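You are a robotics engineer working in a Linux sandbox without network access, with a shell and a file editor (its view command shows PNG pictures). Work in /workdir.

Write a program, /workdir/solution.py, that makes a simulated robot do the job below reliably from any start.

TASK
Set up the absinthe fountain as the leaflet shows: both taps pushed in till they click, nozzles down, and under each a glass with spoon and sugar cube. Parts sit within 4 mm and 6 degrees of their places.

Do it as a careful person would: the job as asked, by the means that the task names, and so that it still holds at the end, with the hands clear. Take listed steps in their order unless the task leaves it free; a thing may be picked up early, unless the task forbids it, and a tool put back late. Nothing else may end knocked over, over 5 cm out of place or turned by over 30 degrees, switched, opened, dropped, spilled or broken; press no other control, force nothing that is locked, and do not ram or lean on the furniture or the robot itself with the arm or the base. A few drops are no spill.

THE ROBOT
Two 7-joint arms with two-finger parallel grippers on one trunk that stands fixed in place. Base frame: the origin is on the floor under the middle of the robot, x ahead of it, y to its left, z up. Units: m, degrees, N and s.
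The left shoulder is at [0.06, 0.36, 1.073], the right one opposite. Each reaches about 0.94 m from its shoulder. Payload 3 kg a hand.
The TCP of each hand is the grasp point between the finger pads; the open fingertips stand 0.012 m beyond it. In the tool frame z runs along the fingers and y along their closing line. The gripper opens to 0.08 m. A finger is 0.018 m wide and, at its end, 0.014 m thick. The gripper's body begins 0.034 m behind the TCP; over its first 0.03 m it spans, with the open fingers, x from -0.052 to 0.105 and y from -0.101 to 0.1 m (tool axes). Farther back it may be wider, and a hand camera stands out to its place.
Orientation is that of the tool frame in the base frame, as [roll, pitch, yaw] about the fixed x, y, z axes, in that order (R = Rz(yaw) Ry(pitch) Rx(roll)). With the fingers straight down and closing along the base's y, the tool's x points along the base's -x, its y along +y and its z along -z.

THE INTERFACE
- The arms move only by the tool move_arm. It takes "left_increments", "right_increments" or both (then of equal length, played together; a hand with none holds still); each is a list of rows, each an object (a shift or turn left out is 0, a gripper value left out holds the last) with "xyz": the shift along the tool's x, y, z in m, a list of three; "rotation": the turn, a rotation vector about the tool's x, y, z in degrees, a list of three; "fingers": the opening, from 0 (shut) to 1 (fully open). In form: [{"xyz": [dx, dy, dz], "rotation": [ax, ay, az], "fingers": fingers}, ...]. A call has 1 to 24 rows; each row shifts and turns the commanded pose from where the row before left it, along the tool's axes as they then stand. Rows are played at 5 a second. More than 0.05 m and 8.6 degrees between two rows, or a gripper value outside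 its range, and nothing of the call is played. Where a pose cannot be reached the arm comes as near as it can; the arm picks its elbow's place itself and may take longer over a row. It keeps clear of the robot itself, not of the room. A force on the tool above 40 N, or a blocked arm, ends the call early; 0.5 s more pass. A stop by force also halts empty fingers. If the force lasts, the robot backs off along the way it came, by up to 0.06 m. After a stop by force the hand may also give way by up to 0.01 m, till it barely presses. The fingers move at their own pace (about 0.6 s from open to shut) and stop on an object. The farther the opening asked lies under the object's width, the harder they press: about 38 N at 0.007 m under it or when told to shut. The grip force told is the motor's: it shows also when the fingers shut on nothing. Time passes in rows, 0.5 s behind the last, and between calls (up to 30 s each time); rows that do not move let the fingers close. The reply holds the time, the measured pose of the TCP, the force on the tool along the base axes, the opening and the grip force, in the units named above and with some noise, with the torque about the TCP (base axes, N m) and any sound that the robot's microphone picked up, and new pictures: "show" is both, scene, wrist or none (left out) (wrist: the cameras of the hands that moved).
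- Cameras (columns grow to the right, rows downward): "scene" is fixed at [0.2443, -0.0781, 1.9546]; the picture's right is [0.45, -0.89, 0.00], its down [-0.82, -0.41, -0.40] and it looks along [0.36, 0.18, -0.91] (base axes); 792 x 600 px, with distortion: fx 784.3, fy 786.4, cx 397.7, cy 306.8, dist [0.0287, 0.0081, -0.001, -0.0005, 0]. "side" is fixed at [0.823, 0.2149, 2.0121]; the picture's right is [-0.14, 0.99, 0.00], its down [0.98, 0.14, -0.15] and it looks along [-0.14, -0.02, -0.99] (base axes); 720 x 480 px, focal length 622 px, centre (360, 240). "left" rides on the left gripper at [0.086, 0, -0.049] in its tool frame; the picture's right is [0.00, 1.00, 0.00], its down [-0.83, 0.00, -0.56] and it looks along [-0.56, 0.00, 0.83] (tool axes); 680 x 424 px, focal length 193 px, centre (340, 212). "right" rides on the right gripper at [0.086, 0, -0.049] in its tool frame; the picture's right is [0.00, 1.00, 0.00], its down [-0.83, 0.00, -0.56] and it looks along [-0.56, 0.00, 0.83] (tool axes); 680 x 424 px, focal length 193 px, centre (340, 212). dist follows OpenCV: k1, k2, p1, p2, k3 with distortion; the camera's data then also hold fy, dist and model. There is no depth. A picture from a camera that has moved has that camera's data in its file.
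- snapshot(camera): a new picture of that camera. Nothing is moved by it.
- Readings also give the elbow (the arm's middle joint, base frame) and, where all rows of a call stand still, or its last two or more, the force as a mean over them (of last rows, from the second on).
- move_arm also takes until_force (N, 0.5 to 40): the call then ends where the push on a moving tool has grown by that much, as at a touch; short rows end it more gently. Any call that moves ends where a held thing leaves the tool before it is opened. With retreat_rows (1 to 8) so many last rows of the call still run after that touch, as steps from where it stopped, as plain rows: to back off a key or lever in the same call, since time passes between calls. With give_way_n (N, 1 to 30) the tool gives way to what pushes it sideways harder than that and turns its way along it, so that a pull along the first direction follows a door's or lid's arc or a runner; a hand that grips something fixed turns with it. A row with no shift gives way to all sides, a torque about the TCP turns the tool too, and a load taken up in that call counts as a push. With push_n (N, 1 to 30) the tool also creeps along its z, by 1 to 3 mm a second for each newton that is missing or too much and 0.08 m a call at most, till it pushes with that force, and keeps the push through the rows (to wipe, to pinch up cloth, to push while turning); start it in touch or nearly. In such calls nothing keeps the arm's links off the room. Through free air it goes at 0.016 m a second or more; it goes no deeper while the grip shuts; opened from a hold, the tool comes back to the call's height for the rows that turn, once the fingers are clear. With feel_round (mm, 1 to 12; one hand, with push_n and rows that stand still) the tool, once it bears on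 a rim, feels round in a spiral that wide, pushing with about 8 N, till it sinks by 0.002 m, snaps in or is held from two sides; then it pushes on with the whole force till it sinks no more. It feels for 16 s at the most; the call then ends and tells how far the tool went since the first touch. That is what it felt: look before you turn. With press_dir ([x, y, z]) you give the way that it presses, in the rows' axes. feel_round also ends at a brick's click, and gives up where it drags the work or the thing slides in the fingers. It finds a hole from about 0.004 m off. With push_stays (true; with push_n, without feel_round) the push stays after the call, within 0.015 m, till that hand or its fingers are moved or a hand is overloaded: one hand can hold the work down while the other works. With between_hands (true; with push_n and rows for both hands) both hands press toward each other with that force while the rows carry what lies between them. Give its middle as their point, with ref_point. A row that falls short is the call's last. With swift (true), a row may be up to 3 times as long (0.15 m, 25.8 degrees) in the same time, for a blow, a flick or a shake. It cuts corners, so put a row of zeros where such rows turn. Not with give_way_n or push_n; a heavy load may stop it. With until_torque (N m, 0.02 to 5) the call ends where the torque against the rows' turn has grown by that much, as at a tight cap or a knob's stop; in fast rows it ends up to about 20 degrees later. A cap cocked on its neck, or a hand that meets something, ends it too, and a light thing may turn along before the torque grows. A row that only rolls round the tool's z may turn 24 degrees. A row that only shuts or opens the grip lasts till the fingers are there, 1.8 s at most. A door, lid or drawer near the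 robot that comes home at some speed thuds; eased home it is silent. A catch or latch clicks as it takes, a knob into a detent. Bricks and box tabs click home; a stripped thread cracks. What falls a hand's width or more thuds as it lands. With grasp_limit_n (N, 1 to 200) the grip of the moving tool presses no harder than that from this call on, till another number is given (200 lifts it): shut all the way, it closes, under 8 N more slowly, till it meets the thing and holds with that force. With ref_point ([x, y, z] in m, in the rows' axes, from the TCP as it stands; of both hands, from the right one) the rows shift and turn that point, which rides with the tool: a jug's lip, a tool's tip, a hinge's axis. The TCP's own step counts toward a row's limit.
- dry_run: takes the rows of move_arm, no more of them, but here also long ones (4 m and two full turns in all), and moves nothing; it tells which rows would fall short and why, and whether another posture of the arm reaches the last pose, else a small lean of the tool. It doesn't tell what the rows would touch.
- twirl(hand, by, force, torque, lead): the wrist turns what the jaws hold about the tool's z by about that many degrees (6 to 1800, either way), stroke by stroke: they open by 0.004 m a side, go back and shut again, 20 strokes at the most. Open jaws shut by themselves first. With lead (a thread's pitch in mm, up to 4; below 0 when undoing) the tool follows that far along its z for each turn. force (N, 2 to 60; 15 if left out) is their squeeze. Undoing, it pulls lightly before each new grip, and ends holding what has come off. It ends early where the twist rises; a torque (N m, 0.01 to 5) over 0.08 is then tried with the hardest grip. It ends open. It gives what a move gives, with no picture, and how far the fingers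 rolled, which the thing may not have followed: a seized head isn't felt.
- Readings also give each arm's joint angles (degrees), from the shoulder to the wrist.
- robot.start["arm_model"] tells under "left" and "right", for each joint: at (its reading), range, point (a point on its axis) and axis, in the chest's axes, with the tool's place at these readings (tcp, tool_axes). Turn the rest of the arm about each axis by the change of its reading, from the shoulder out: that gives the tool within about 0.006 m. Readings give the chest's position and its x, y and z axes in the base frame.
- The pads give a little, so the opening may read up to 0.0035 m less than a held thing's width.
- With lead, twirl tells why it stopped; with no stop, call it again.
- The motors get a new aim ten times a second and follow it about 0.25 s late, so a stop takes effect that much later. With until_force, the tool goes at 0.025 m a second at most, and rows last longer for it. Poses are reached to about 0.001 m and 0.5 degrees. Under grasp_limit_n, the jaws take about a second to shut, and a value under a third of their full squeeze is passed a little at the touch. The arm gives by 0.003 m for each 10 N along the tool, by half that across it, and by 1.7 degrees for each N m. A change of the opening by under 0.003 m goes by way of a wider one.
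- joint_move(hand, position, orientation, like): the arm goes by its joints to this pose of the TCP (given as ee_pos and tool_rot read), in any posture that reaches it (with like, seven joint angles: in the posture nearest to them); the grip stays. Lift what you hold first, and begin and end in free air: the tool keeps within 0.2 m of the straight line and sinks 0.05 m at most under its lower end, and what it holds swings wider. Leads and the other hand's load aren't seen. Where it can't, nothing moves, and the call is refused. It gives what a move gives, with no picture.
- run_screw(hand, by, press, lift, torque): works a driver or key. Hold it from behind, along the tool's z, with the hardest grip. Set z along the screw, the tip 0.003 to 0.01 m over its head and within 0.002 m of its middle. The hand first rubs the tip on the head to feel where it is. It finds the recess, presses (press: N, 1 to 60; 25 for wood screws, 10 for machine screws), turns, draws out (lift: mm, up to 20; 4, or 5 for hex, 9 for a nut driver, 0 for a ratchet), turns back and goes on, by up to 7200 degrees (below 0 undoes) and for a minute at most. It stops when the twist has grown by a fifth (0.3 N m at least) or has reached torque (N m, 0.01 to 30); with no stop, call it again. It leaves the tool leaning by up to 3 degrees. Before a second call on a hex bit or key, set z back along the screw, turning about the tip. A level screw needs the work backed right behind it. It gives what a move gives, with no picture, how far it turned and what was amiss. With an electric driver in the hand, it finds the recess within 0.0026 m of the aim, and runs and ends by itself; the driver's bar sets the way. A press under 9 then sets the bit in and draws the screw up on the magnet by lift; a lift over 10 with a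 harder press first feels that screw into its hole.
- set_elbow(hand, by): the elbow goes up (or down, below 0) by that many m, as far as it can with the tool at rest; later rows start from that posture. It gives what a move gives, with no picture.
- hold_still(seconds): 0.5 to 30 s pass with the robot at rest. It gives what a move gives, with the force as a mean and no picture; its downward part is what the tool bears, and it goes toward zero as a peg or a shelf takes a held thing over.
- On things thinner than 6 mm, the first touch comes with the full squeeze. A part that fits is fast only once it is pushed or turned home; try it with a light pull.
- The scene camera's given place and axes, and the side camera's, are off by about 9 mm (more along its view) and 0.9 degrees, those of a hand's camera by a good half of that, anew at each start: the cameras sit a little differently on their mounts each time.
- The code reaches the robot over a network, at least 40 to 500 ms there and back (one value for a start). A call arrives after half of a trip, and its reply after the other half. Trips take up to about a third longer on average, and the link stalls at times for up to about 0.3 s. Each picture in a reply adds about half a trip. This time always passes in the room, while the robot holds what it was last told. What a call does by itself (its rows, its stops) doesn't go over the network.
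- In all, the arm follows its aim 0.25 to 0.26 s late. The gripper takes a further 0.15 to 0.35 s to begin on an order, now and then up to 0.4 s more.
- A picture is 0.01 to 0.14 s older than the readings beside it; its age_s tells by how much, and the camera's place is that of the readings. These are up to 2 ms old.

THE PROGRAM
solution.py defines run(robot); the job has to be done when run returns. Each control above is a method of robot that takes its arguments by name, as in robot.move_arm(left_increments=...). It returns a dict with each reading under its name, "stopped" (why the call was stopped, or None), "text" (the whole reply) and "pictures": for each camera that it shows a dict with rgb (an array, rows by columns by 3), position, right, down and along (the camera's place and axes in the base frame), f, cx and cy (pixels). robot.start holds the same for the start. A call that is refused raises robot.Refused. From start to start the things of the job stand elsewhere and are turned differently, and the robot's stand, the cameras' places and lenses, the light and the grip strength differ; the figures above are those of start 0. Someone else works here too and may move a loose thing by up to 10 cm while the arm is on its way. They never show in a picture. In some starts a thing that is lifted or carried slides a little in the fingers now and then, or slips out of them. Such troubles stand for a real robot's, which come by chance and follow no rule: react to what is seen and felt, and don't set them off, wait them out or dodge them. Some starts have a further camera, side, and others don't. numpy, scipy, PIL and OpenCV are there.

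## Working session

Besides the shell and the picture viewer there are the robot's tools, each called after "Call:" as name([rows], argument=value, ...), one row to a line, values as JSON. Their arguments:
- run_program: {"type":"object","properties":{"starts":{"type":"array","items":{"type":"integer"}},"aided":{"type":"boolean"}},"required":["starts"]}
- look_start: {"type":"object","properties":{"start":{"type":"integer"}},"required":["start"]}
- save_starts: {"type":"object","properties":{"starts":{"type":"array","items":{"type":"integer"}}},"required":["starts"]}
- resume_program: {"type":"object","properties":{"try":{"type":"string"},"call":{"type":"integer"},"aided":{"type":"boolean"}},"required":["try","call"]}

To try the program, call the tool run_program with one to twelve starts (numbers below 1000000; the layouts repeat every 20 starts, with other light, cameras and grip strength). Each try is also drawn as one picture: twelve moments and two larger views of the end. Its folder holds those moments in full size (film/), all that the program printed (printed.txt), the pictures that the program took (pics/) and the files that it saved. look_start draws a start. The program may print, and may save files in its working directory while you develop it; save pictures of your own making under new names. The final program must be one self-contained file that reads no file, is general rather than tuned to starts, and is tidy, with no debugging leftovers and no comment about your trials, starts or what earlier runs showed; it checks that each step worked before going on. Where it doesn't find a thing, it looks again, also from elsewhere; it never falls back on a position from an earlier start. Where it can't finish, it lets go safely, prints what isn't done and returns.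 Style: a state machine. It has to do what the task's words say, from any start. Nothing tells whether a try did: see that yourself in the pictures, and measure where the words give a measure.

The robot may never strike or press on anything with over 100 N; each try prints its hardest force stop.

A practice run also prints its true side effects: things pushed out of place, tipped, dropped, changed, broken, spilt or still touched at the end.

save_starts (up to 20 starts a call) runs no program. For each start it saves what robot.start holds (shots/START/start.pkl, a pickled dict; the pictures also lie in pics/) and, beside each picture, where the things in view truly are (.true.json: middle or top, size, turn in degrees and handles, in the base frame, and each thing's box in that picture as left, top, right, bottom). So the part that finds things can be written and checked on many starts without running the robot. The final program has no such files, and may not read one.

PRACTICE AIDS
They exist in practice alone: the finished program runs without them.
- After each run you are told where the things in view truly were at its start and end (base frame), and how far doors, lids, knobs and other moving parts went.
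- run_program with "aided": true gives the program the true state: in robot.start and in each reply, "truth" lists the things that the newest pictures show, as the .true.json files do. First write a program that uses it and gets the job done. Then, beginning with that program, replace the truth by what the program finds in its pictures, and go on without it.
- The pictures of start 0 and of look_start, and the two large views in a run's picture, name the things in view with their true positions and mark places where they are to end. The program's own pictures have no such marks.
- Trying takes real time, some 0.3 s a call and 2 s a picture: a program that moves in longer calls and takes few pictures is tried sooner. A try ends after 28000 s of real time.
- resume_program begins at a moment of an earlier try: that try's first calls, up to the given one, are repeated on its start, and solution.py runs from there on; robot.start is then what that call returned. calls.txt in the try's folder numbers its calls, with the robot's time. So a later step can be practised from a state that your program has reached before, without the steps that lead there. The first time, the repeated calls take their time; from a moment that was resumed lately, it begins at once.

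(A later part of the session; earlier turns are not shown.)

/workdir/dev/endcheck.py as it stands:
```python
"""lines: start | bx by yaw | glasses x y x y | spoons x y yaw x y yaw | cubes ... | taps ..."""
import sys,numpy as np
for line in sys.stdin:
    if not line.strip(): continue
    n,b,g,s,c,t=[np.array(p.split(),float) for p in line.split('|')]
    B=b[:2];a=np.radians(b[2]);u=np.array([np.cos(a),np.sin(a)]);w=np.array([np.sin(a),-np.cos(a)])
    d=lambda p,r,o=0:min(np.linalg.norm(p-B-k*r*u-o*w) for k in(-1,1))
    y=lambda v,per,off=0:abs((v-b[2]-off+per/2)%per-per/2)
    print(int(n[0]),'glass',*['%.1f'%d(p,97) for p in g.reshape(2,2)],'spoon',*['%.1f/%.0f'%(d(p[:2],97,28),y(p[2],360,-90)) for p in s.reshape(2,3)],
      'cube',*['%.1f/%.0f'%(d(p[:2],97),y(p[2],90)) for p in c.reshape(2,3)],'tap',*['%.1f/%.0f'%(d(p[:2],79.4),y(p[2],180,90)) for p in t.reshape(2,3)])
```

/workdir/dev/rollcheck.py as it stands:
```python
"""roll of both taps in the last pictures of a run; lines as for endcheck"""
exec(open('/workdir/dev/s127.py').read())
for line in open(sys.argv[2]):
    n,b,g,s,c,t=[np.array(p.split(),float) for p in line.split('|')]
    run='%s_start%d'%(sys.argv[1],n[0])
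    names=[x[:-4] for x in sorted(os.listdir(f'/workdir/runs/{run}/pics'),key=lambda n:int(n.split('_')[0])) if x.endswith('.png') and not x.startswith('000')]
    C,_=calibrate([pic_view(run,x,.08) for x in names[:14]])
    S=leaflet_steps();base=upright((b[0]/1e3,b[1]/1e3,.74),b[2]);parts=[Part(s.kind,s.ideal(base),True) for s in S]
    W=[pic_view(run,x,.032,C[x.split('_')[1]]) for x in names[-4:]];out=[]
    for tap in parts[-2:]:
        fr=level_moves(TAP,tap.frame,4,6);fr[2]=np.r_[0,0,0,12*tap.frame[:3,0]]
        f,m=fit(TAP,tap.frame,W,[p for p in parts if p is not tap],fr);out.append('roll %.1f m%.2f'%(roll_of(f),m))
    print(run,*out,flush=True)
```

Call:
run_program(starts=[156,157,158,159,160,161,162,168])

```text
start 156: the program ran to its end; ended at 1041 s after 553 calls; force stops 0; side effects: none; picture: runs/048_start156/film.png
truly, at the start (base frame, m): fountain base middle [0.781, 0.095, 0.76], turned -96.0 degrees; fountain stem middle [0.814, 0.446, 0.812], turned -97.0 degrees; fountain globe middle [0.596, 0.267, 0.807], turned -70.0 degrees; ice basket middle [0.72, 0.372, 0.778], turned 153.0 degrees; fountain lid middle [0.592, 0.434, 0.761], turned 142.0 degrees; absinthe glass middle [0.813, -0.152, 0.789], turned 0.0 degrees; absinthe spoon middle [0.6, -0.106, 0.758], turned -161.0 degrees; sugar cube middle [0.552, -0.283, 0.748], turned 152.0 degrees; absinthe glass middle [0.933, -0.156, 0.789], turned 111.0 degrees; absinthe spoon middle [0.621, -0.169, 0.758], turned -161.0 degrees; sugar cube middle [0.564, -0.241, 0.748], turned 100.0 degrees; fountain tap middle [0.596, 0.129, 0.776], turned -75.0 degrees; fountain tap middle [0.622, 0.032, 0.776], turned -75.0 degrees; tap block middle [0.609, 0.08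, 0.753], turned -75.0 degrees; spoon rest middle [0.62, -0.134, 0.748], turned -71.0 degrees; sugar dish middle [0.66, -0.285, 0.744], turned 0.0 degrees
truly, at the end (base frame, m): fountain base middle [0.781, 0.095, 0.76], turned -96.0 degrees; fountain stem middle [0.78, 0.095, 0.828], turned -96.0 degrees; fountain globe middle [0.78, 0.095, 0.948], turned -96.0 degrees; ice basket middle [0.781, 0.094, 0.989], turned 149.0 degrees; fountain lid middle [0.78, 0.095, 1.041], turned 136.0 degrees; absinthe glass middle [0.771, -0.001, 0.805], turned -6.0 degrees; absinthe spoon middle [0.743, 0.001, 0.856], turned 174.0 degrees; sugar cube middle [0.771, -0.002, 0.865], turned 175.0 degrees; absinthe glass middle [0.792, 0.19, 0.805], turned 105.0 degrees; absinthe spoon middle [0.764, 0.193, 0.856], turned 174.0 degrees; sugar cube middle [0.79, 0.191, 0.865], turned 85.0 degrees; fountain tap middle [0.788, 0.174, 0.939], turned 174.0 degrees; fountain tap middle [0.773, 0.016, 0.939], turned -6.0 degrees; sugar dish middle [0.66, -0.285, 0.744], turned 0.0 degrees; spoon rest middle [0.62, -0.134, 0.748], turned -71.0 degrees
truly, parts that move: back bar lamp switch rocker turns from -7 (shut) to 7 (open) degrees: 7 at the start, 7 to 7 on the way, 7 at the end
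The fountain is set up.

start 157: the program ran to its end; ended at 1003 s after 624 calls; force stops 0; side effects: none; picture: runs/048_start157/film.png
truly, at the start (base frame, m): fountain base middle [0.799, 0.075, 0.76], turned -93.0 degrees; fountain stem middle [0.92, 0.375, 0.812], turned 116.0 degrees; fountain globe middle [0.628, 0.356, 0.807], turned -161.0 degrees; ice basket middle [0.568, 0.226, 0.778], turned 120.0 degrees; fountain lid middle [0.79, 0.302, 0.761], turned -159.0 degrees; absinthe glass middle [0.853, -0.139, 0.789], turned 26.0 degrees; absinthe spoon middle [0.607, -0.118, 0.758], turned -177.0 degrees; sugar cube middle [0.646, -0.052, 0.748], turned 176.0 degrees; absinthe glass middle [0.875, -0.25, 0.789], turned 78.0 degrees; absinthe spoon middle [0.611, -0.184, 0.758], turned -177.0 degrees; sugar cube middle [0.741, -0.317, 0.752], turned -19.0 degrees; fountain tap middle [0.62, 0.13, 0.776], turned -81.0 degrees; fountain tap middle [0.635, 0.031, 0.776], turned -81.0 degrees; back bar lamp switch rocker middle [0.57, 0.585, 1.193], turned to 7.0 degrees (shut -7.0, open 7.0); spoon rest middle [0.62, -0.15, 0.748], turned -87.0 degrees; tap block middle [0.628, 0.08, 0.753], turned -81.0 degrees
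truly, at the end (base frame, m): fountain base middle [0.799, 0.075, 0.76], turned -93.0 degrees; fountain stem middle [0.798, 0.075, 0.828], turned 87.0 degrees; fountain globe middle [0.799, 0.074, 0.948], turned -93.0 degrees; ice basket middle [0.799, 0.075, 0.989], turned 117.0 degrees; fountain lid middle [0.799, 0.076, 1.041], turned -161.0 degrees; absinthe glass middle [0.804, 0.172, 0.805], turned 22.0 degrees; absinthe spoon middle [0.764, -0.022, 0.856], turned 177.0 degrees; sugar cube middle [0.804, 0.171, 0.865], turned 87.0 degrees; absinthe glass middle [0.794, -0.021, 0.805], turned 90.0 degrees; absinthe spoon middle [0.774, 0.173, 0.856], turned 177.0 degrees; sugar cube middle [0.793, -0.023, 0.865], turned -3.0 degrees; fountain tap middle [0.803, 0.154, 0.939], turned 177.0 degrees; fountain tap middle [0.794, -0.005, 0.939], turned -3.0 degrees; spoon rest middle [0.62, -0.15, 0.748], turned -87.0 degrees
truly, parts that move: back bar lamp switch rocker turns from -7 (shut) to 7 (open) degrees: 7 at the start, 7 to 7 on the way, 7 at the end
The glass is no longer where it was.
The left cube does not sit true.
The fountain is set up.

start 158: the program ran to its end; ended at 1138 s after 717 calls; force stops 0; side effects: none; picture: runs/048_start158/film.png
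truly, at the start (base frame, m): fountain base middle [0.796, 0.137, 0.76], turned 90.0 degrees; fountain stem middle [0.588, 0.191, 0.812], turned 146.0 degrees; fountain globe middle [0.801, 0.385, 0.807], turned 177.0 degrees; ice basket middle [0.687, 0.338, 0.778], turned -125.0 degrees; fountain lid middle [0.803, 0.506, 0.761], turned 61.0 degrees; absinthe glass middle [0.812, -0.131, 0.789], turned -133.0 degrees; absinthe spoon middle [0.64, -0.127, 0.758], turned -177.0 degrees; sugar cube middle [0.856, -0.221, 0.748], turned 8.0 degrees; absinthe glass middle [0.931, -0.295, 0.789], turned 93.0 degrees; absinthe spoon middle [0.643, -0.193, 0.758], turned -177.0 degrees; sugar cube middle [0.668, -0.361, 0.748], turned 61.0 degrees; fountain tap middle [0.644, 0.085, 0.776], turned -114.0 degrees; fountain tap middle [0.602, -0.006, 0.776], turned -114.0 degrees; spoon rest middle [0.653, -0.16, 0.748], turned -87.0 degrees; sugar dish middle [0.66, -0.285, 0.744], turned 0.0 degrees; tap block middle [0.623, 0.039, 0.753], turned -114.0 degrees
truly, at the end (base frame, m): fountain base middle [0.781, 0.121, 0.76], turned -90.0 degrees; fountain stem middle [0.781, 0.121, 0.828], turned 90.0 degrees; fountain globe middle [0.782, 0.121, 0.948], turned 90.0 degrees; ice basket middle [0.782, 0.121, 0.989], turned -124.0 degrees; fountain lid middle [0.781, 0.122, 1.041], turned 47.0 degrees; absinthe glass middle [0.781, 0.216, 0.805], turned -131.0 degrees; absinthe spoon middle [0.752, 0.218, 0.856], turned -180.0 degrees; sugar cube middle [0.78, 0.217, 0.865], turned -90.0 degrees; absinthe glass middle [0.78, 0.024, 0.805], turned 116.0 degrees; absinthe spoon middle [0.753, 0.023, 0.856], turned -180.0 degrees; sugar cube middle [0.782, 0.023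, 0.865], turned 90.0 degrees; fountain tap middle [0.781, 0.2, 0.939], turned -180.0 degrees; fountain tap middle [0.782, 0.042, 0.939], turned 0.0 degrees; sugar dish middle [0.66, -0.285, 0.744], turned 0.0 degrees; spoon rest middle [0.653, -0.16, 0.748], turned -87.0 degrees
truly, parts that move: back bar lamp switch rocker turns from -7 (shut) to 7 (open) degrees: 7 at the start, 7 to 7 on the way, 7 at the end
The right glass does not sit true.
Setback in CARRY: the left hand did not get through (stopped in row 12 (left hand): the held thing left the tool; the commanded pose is now the measured one).
The right spoon does not sit true.
The fountain is set up.

start 159: the program ran to its end; ended at 891 s after 577 calls; force stops 0; side effects: none; picture: runs/048_start159/film.png
truly, at the start (base frame, m): fountain base middle [0.765, 0.113, 0.76], turned -88.0 degrees; fountain stem middle [0.633, 0.356, 0.812], turned -12.0 degrees; fountain globe middle [0.809, 0.364, 0.807], turned -93.0 degrees; ice basket middle [0.667, 0.454, 0.778], turned -113.0 degrees; fountain lid middle [0.761, 0.497, 0.761], turned -59.0 degrees; absinthe glass middle [0.727, -0.377, 0.789], turned 96.0 degrees; absinthe spoon middle [0.67, -0.105, 0.758], turned 174.0 degrees; sugar cube middle [0.794, -0.212, 0.748], turned 134.0 degrees; absinthe glass middle [0.874, -0.159, 0.789], turned 45.0 degrees; absinthe spoon middle [0.664, -0.171, 0.758], turned 174.0 degrees; sugar cube middle [0.666, -0.007, 0.748], turned 135.0 degrees; fountain tap middle [0.574, 0.176, 0.776], turned -65.0 degrees; fountain tap middle [0.615, 0.085, 0.776], turned -65.0 degrees; spoon rest middle [0.678, -0.139, 0.748], turned -96.0 degrees; sugar dish middle [0.66, -0.285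, 0.744], turned 0.0 degrees; tap block middle [0.595, 0.131, 0.753], turned -65.0 degrees
truly, at the end (base frame, m): fountain base middle [0.765, 0.113, 0.76], turned -88.0 degrees; fountain stem middle [0.765, 0.113, 0.828], turned -88.0 degrees; fountain globe middle [0.765, 0.113, 0.948], turned -88.0 degrees; ice basket middle [0.765, 0.112, 0.989], turned -110.0 degrees; fountain lid middle [0.765, 0.112, 1.041], turned -59.0 degrees; absinthe glass middle [0.762, 0.209, 0.805], turned 98.0 degrees; absinthe spoon middle [0.733, 0.208, 0.856], turned -178.0 degrees; sugar cube middle [0.768, 0.016, 0.865], turned -178.0 degrees; absinthe glass middle [0.769, 0.017, 0.805], turned 47.0 degrees; absinthe spoon middle [0.74, 0.014, 0.856], turned -178.0 degrees; sugar cube middle [0.76, 0.21, 0.865], turned 2.0 degrees; fountain tap middle [0.762, 0.192, 0.939], turned -178.0 degrees; fountain tap middle [0.768, 0.034, 0.939], turned 2.0 degrees; sugar dish middle [0.66, -0.285, 0.744], turned 0.0 degrees; tap block middle [0.595, 0.13, 0.753], turned -66.0 degrees
truly, parts that move: back bar lamp switch rocker turns from -7 (shut) to 7 (open) degrees: 7 at the start, 7 to 7 on the way, 7 at the end
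The fountain is set up.

start 160: the program ran to its end; ended at 1108 s after 681 calls; force stops 0; side effects: none; picture: runs/048_start160/film.png
truly, at the start (base frame, m): fountain base middle [0.762, 0.231, 0.76], turned -95.0 degrees; fountain stem middle [0.896, 0.593, 0.812], turned 95.0 degrees; fountain globe middle [0.755, 0.482, 0.807], turned -126.0 degrees; ice basket middle [0.625, 0.391, 0.778], turned -50.0 degrees; fountain lid middle [0.735, 0.641, 0.761], turned -140.0 degrees; absinthe glass middle [0.84, -0.005, 0.789], turned 127.0 degrees; absinthe spoon middle [0.592, -0.004, 0.758], turned -166.0 degrees; sugar cube middle [0.786, -0.123, 0.748], turned -98.0 degrees; absinthe glass middle [0.891, -0.174, 0.789], turned 45.0 degrees; absinthe spoon middle [0.608, -0.068, 0.758], turned -166.0 degrees; sugar cube middle [0.569, -0.207, 0.748], turned -106.0 degrees; fountain tap middle [0.626, 0.228, 0.776], turned -93.0 degrees; fountain tap middle [0.62, 0.128, 0.776], turned -93.0 degrees; spoon rest middle [0.611, -0.033, 0.748], turned -76.0 degrees; tap block middle [0.623, 0.178, 0.753], turned -93.0 degrees; sugar dish middle [0.642, -0.165, 0.744], turned 9.0 degrees
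truly, at the end (base frame, m): fountain base middle [0.762, 0.231, 0.76], turned -95.0 degrees; fountain stem middle [0.762, 0.231, 0.828], turned 85.0 degrees; fountain globe middle [0.762, 0.23, 0.948], turned -95.0 degrees; ice basket middle [0.762, 0.231, 0.989], turned -55.0 degrees; fountain lid middle [0.762, 0.23, 1.041], turned -146.0 degrees; absinthe glass middle [0.771, 0.327, 0.805], turned 14.0 degrees; absinthe spoon middle [0.74, 0.331, 0.856], turned 175.0 degrees; sugar cube middle [0.753, 0.133, 0.865], turned -95.0 degrees; absinthe glass middle [0.755, 0.136, 0.805], turned 70.0 degrees; absinthe spoon middle [0.725, 0.137, 0.856], turned 175.0 degrees; sugar cube middle [0.768, 0.326, 0.865], turned -95.0 degrees; fountain tap middle [0.768, 0.31, 0.939], turned 175.0 degrees; fountain tap middle [0.756, 0.151, 0.939], turned -5.0 degrees; tap block middle [0.623, 0.178, 0.753], turned -94.0 degrees; sugar dish middle [0.642, -0.165, 0.744], turned 9.0 degrees
Setback in GRIP: the glass is not in the fingers.
Setback in CARRY: the left hand did not get through (stopped in row 9 (left hand): the held thing left the tool; the commanded pose is now the measured one).
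The left spoon does not sit true.
The fountain is set up.

start 161: the program ran to its end; ended at 1114 s after 623 calls; force stops 0; side effects: none; picture: runs/048_start161/film.png
truly, at the start (base frame, m): fountain base middle [0.764, 0.102, 0.76], turned -76.0 degrees; fountain stem middle [0.779, 0.366, 0.812], turned 116.0 degrees; fountain globe middle [0.57, 0.301, 0.807], turned -30.0 degrees; ice basket middle [0.592, 0.437, 0.778], turned 151.0 degrees; fountain lid middle [0.761, 0.483, 0.761], turned -25.0 degrees; absinthe glass middle [0.883, -0.352, 0.789], turned -177.0 degrees; absinthe spoon middle [0.607, -0.104, 0.758], turned -177.0 degrees; sugar cube middle [0.897, -0.089, 0.748], turned 3.0 degrees; absinthe glass middle [0.779, -0.241, 0.789], turned -112.0 degrees; absinthe spoon middle [0.611, -0.17, 0.758], turned -177.0 degrees; sugar cube middle [0.781, -0.171, 0.748], turned -55.0 degrees; fountain tap middle [0.577, 0.145, 0.776], turned -75.0 degrees; fountain tap middle [0.603, 0.048, 0.776], turned -75.0 degrees; tap block middle [0.59, 0.096, 0.753], turned -75.0 degrees; spoon rest middle [0.62, -0.136, 0.748], turned -87.0 degrees; back bar lamp switch rocker middle [0.57, 0.585, 1.193], turned to 7.0 degrees (shut -7.0, open 7.0)
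truly, at the end (base frame, m): fountain base middle [0.765, 0.102, 0.76], turned -90.0 degrees; fountain stem middle [0.765, 0.102, 0.828], turned 90.0 degrees; fountain globe middle [0.765, 0.101, 0.948], turned -90.0 degrees; ice basket middle [0.765, 0.102, 0.989], turned 152.0 degrees; fountain lid middle [0.765, 0.102, 1.041], turned -25.0 degrees; absinthe glass middle [0.765, 0.197, 0.805], turned -177.0 degrees; absinthe spoon middle [0.736, 0.005, 0.856], turned -179.0 degrees; sugar cube middle [0.765, 0.197, 0.865], turned -90.0 degrees; absinthe glass middle [0.764, 0.006, 0.805], turned -112.0 degrees; absinthe spoon middle [0.737, 0.197, 0.856], turned -179.0 degrees; sugar cube middle [0.766, 0.005, 0.865], turned 0.0 degrees; fountain tap middle [0.765, 0.181, 0.939], turned 180.0 degrees; fountain tap middle [0.765, 0.022, 0.939], turned 0.0 degrees; back bar lamp switch rocker middle [0.57, 0.585, 1.193], turned to 7.0 degrees (shut -7.0, open 7.0); sugar dish middle [0.66, -0.285, 0.744], turned 0.0 degrees; tap block middle [0.59, 0.096, 0.753], turned -75.0 degrees
truly, parts that move: back bar lamp switch rocker turns from -7 (shut) to 7 (open) degrees: 7 at the start, 7 to 7 on the way, 7 at the end
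Setback in GRIP: the basket is not in the fingers.
The fountain is set up.

start 162: the program ran to its end; ended at 1217 s after 623 calls; force stops 0; side effects: none; picture: runs/048_start162/film.png
truly, at the start (base frame, m): fountain base middle [0.782, 0.225, 0.76], turned -90.0 degrees; fountain stem middle [0.577, 0.485, 0.812], turned 43.0 degrees; fountain globe middle [0.704, 0.452, 0.807], turned -168.0 degrees; ice basket middle [0.664, 0.587, 0.778], turned -65.0 degrees; fountain lid middle [0.809, 0.57, 0.761], turned -132.0 degrees; absinthe glass middle [0.791, -0.011, 0.789], turned 100.0 degrees; absinthe spoon middle [0.575, 0.066, 0.758], turned 177.0 degrees; sugar cube middle [0.679, 0.21, 0.748], turned -95.0 degrees; absinthe glass middle [0.791, -0.102, 0.789], turned 120.0 degrees; absinthe spoon middle [0.572, 0.0, 0.758], turned 177.0 degrees; sugar cube middle [0.689, -0.06, 0.748], turned -175.0 degrees; fountain tap middle [0.597, 0.302, 0.776], turned -89.0 degrees; fountain tap middle [0.598, 0.202, 0.776], turned -89.0 degrees; spoon rest middle [0.584, 0.033, 0.748], turned -93.0 degrees; tap block middle [0.598, 0.252, 0.753], turned -89.0 degrees; sugar dish middle [0.66, -0.135, 0.744], turned 0.0 degrees
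truly, at the end (base frame, m): fountain base middle [0.768, 0.209, 0.76], turned -96.0 degrees; fountain stem middle [0.769, 0.209, 0.828], turned 84.0 degrees; fountain globe middle [0.769, 0.209, 0.948], turned -96.0 degrees; ice basket middle [0.769, 0.207, 0.989], turned -72.0 degrees; fountain lid middle [0.769, 0.207, 1.041], turned -139.0 degrees; absinthe glass middle [0.76, 0.114, 0.805], turned 109.0 degrees; absinthe spoon middle [0.732, 0.115, 0.856], turned 174.0 degrees; sugar cube middle [0.779, 0.303, 0.865], turned -96.0 degrees; absinthe glass middle [0.779, 0.304, 0.805], turned 100.0 degrees; absinthe spoon middle [0.751, 0.307, 0.856], turned 174.0 degrees; sugar cube middle [0.759, 0.111, 0.865], turned 174.0 degrees; fountain tap middle [0.777, 0.288, 0.939], turned 174.0 degrees; fountain tap middle [0.76, 0.13, 0.939], turned -6.0 degrees; tap block middle [0.598, 0.252, 0.753], turned -89.0 degrees; back bar lamp switch rocker middle [0.57, 0.735, 1.193], turned to 7.0 degrees (shut -7.0, open 7.0)
truly, parts that move: back bar lamp switch rocker turns from -7 (shut) to 7 (open) degrees: 7 at the start, 7 to 7 on the way, 7 at the end
The right cube does not sit true.
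The fountain is set up.

start 168: the program ran to its end; ended at 940 s after 581 calls; force stops 0; side effects: none; picture: runs/048_start168/film.png
truly, at the start (base frame, m): fountain base middle [0.737, 0.109, 0.76], turned -93.0 degrees; fountain stem middle [0.698, 0.301, 0.812], turned -178.0 degrees; fountain globe middle [0.794, 0.368, 0.807], turned -92.0 degrees; ice basket middle [0.75, 0.513, 0.778], turned 24.0 degrees; fountain lid middle [0.674, 0.38, 0.761], turned 179.0 degrees; absinthe glass middle [0.89, -0.257, 0.789], turned 56.0 degrees; absinthe spoon middle [0.619, -0.098, 0.758], turned 179.0 degrees; sugar cube middle [0.77, -0.275, 0.748], turned 31.0 degrees; absinthe glass middle [0.908, -0.147, 0.789], turned 53.0 degrees; absinthe spoon middle [0.617, -0.164, 0.758], turned 179.0 degrees; sugar cube middle [0.77, -0.127, 0.748], turned -53.0 degrees; fountain tap middle [0.577, 0.214, 0.776], turned -98.0 degrees; fountain tap middle [0.564, 0.115, 0.776], turned -98.0 degrees; spoon rest middle [0.629, -0.132, 0.748], turned -91.0 degrees; tap block middle [0.571, 0.165, 0.753], turned -98.0 degrees; sugar dish middle [0.66, -0.235, 0.744], turned 0.0 degrees
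truly, at the end (base frame, m): fountain base middle [0.737, 0.109, 0.76], turned -93.0 degrees; fountain stem middle [0.737, 0.109, 0.828], turned 87.0 degrees; fountain globe middle [0.737, 0.109, 0.948], turned -93.0 degrees; ice basket middle [0.737, 0.11, 0.989], turned 21.0 degrees; fountain lid middle [0.737, 0.11, 1.041], turned 176.0 degrees; absinthe glass middle [0.732, 0.012, 0.805], turned 67.0 degrees; absinthe spoon middle [0.714, 0.205, 0.856], turned 177.0 degrees; sugar cube middle [0.731, 0.012, 0.865], turned 87.0 degrees; absinthe glass middle [0.744, 0.204, 0.805], turned 50.0 degrees; absinthe spoon middle [0.703, 0.013, 0.856], turned 177.0 degrees; sugar cube middle [0.743, 0.203, 0.865], turned 176.0 degrees; fountain tap middle [0.742, 0.188, 0.939], turned 177.0 degrees; fountain tap middle [0.732, 0.03, 0.939], turned -3.0 degrees; back bar lamp switch rocker middle [0.57, 0.635, 1.193], turned to 7.0 degrees (shut -7.0, open 7.0); tap block middle [0.57, 0.164, 0.753], turned -98.0 degrees; sugar dish middle [0.66, -0.235, 0.744], turned 0.0 degrees
truly, parts that move: back bar lamp switch rocker turns from -7 (shut) to 7 (open) degrees: 7 at the start, 7 to 7 on the way, 7 at the end
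The fountain is set up.
```

```bash
cd /workdir; cat > /tmp/e048.txt <<'EOF'
156|781 95 -96|771 -1 792 190|743 1 174 764 193 174|771 -2 175 790 191 85|788 174 174 773 16 -6
157|799 75 -93|804 172 794 -21|764 -22 177 774 173 177|804 171 87 793 -23 -3|803 154 177 794 -5 -3
158|781 121 -90|781 216 780 24|752 218 -180 753 23 -180|780 217 -90 782 23 90|781 200 -180 782 42 0
159|765 113 -88|762 209 769 17|733 208 -178 740 14 -178|768 16 -178 760 210 2|762 192 -178 768 34 2
160|762 231 -95|771 327 755 136|740 331 175 725 137 175|753 133 -95 768 326 -95|768 310 175 756 151 -5
161|765 102 -90|765 197 764 6|736 5 -179 737 197 -179|765 197 -90 766 5 0|765 181 180 765 22 0
162|768 209 -96|760 114 779 304|732 115 174 751 307 174|779 303 -96 759 111 174|777 288 174 760 130 -6
168|737 109 -93|732 12 744 204|714 205 177 703 13 177|731 12 87 743 203 176|742 188 177 732 30 -3
EOF
python dev/endcheck.py < /tmp/e048.txt
timeout 400 python dev/rollcheck.py 048 /tmp/e048.txt > /tmp/r048.txt 2>&1 &
timeout 400 python dev/rollcheck.py 047 /tmp/e047.txt > /tmp/r047.txt 2>&1; wait; cat /tmp/r047.txt /tmp/r048.txt
cmp solution.py runs/048_start168/solution.py && echo "same as tried"; grep -nE "open\(|pickle|truth|imwrite|start[0-9]" solution.py
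```

```text
156 glass 0.5 1.7 spoon 0.5/0 1.6/0 cube 0.5/1 1.2/1 tap 1.3/0 0.3/0
157 glass 0.2 0.9 spoon 2.5/0 2.1/0 cube 0.9/0 1.5/0 tap 0.3/0 1.1/0
158 glass 2.0 1.0 spoon 1.0/0 1.0/0 cube 1.4/0 1.4/0 tap 0.4/0 1.1/0
159 glass 1.0 1.1 spoon 1.2/0 1.2/0 cube 0.4/0 1.6/0 tap 0.4/0 0.4/0
160 glass 0.8 2.2 spoon 2.7/0 0.7/0 cube 1.5/0 2.9/0 tap 0.9/0 1.3/0
161 glass 2.0 1.4 spoon 1.0/1 2.0/1 cube 2.0/0 1.0/0 tap 0.4/0 0.6/0
162 glass 2.6 1.7 spoon 2.0/0 1.6/0 cube 2.6/0 1.9/0 tap 0.7/0 0.3/0
168 glass 0.2 2.7 spoon 2.3/0 1.1/0 cube 0.9/0 3.0/1 tap 0.9/0 0.9/0
047_start149 roll -1.0 m0.42 roll 0.8 m0.48
047_start150 roll -0.5 m0.41 roll 2.1 m0.39
047_start151 roll -0.9 m0.38 roll 1.3 m0.41
047_start152 roll 0.2 m0.41 roll 1.8 m0.42
047_start153 roll 0.0 m0.32 roll 1.7 m0.42
047_start154 roll -0.9 m0.41 roll 0.2 m0.38
047_start155 roll -0.7 m0.41 roll -0.6 m0.43
048_start156 roll -0.3 m0.40 roll 0.6 m0.40
048_start157 roll -2.0 m0.35 roll 3.4 m0.37
048_start158 roll -3.1 m0.34 roll 2.1 m0.36
048_start159 roll -2.2 m0.41 roll 0.4 m0.45
048_start160 roll 0.3 m0.38 roll 1.1 m0.39
048_start161 roll -1.1 m0.47 roll 2.3 m0.42
048_start162 roll -0.8 m0.36 roll -0.2 m0.35
048_start168 roll -1.7 m0.40 roll 1.0 m0.44
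same as tried
2085:    def reopen(self, part):
2241:            self.sought += [] if found else self.reopen(part)[1:]
2385:                freed = self.reopen(step.part)
```

View /workdir/runs/048_start160/film.png

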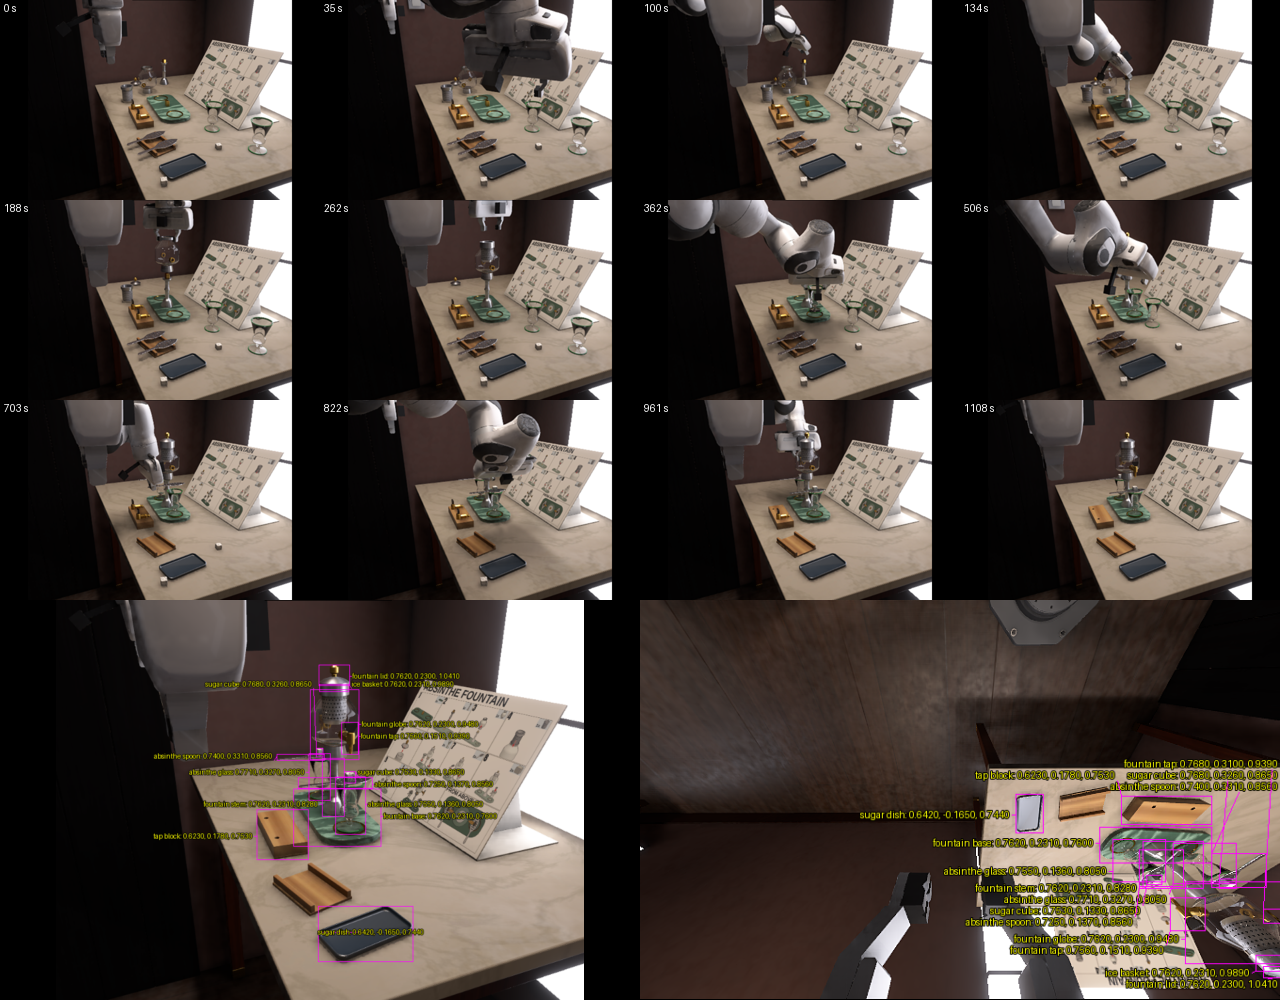

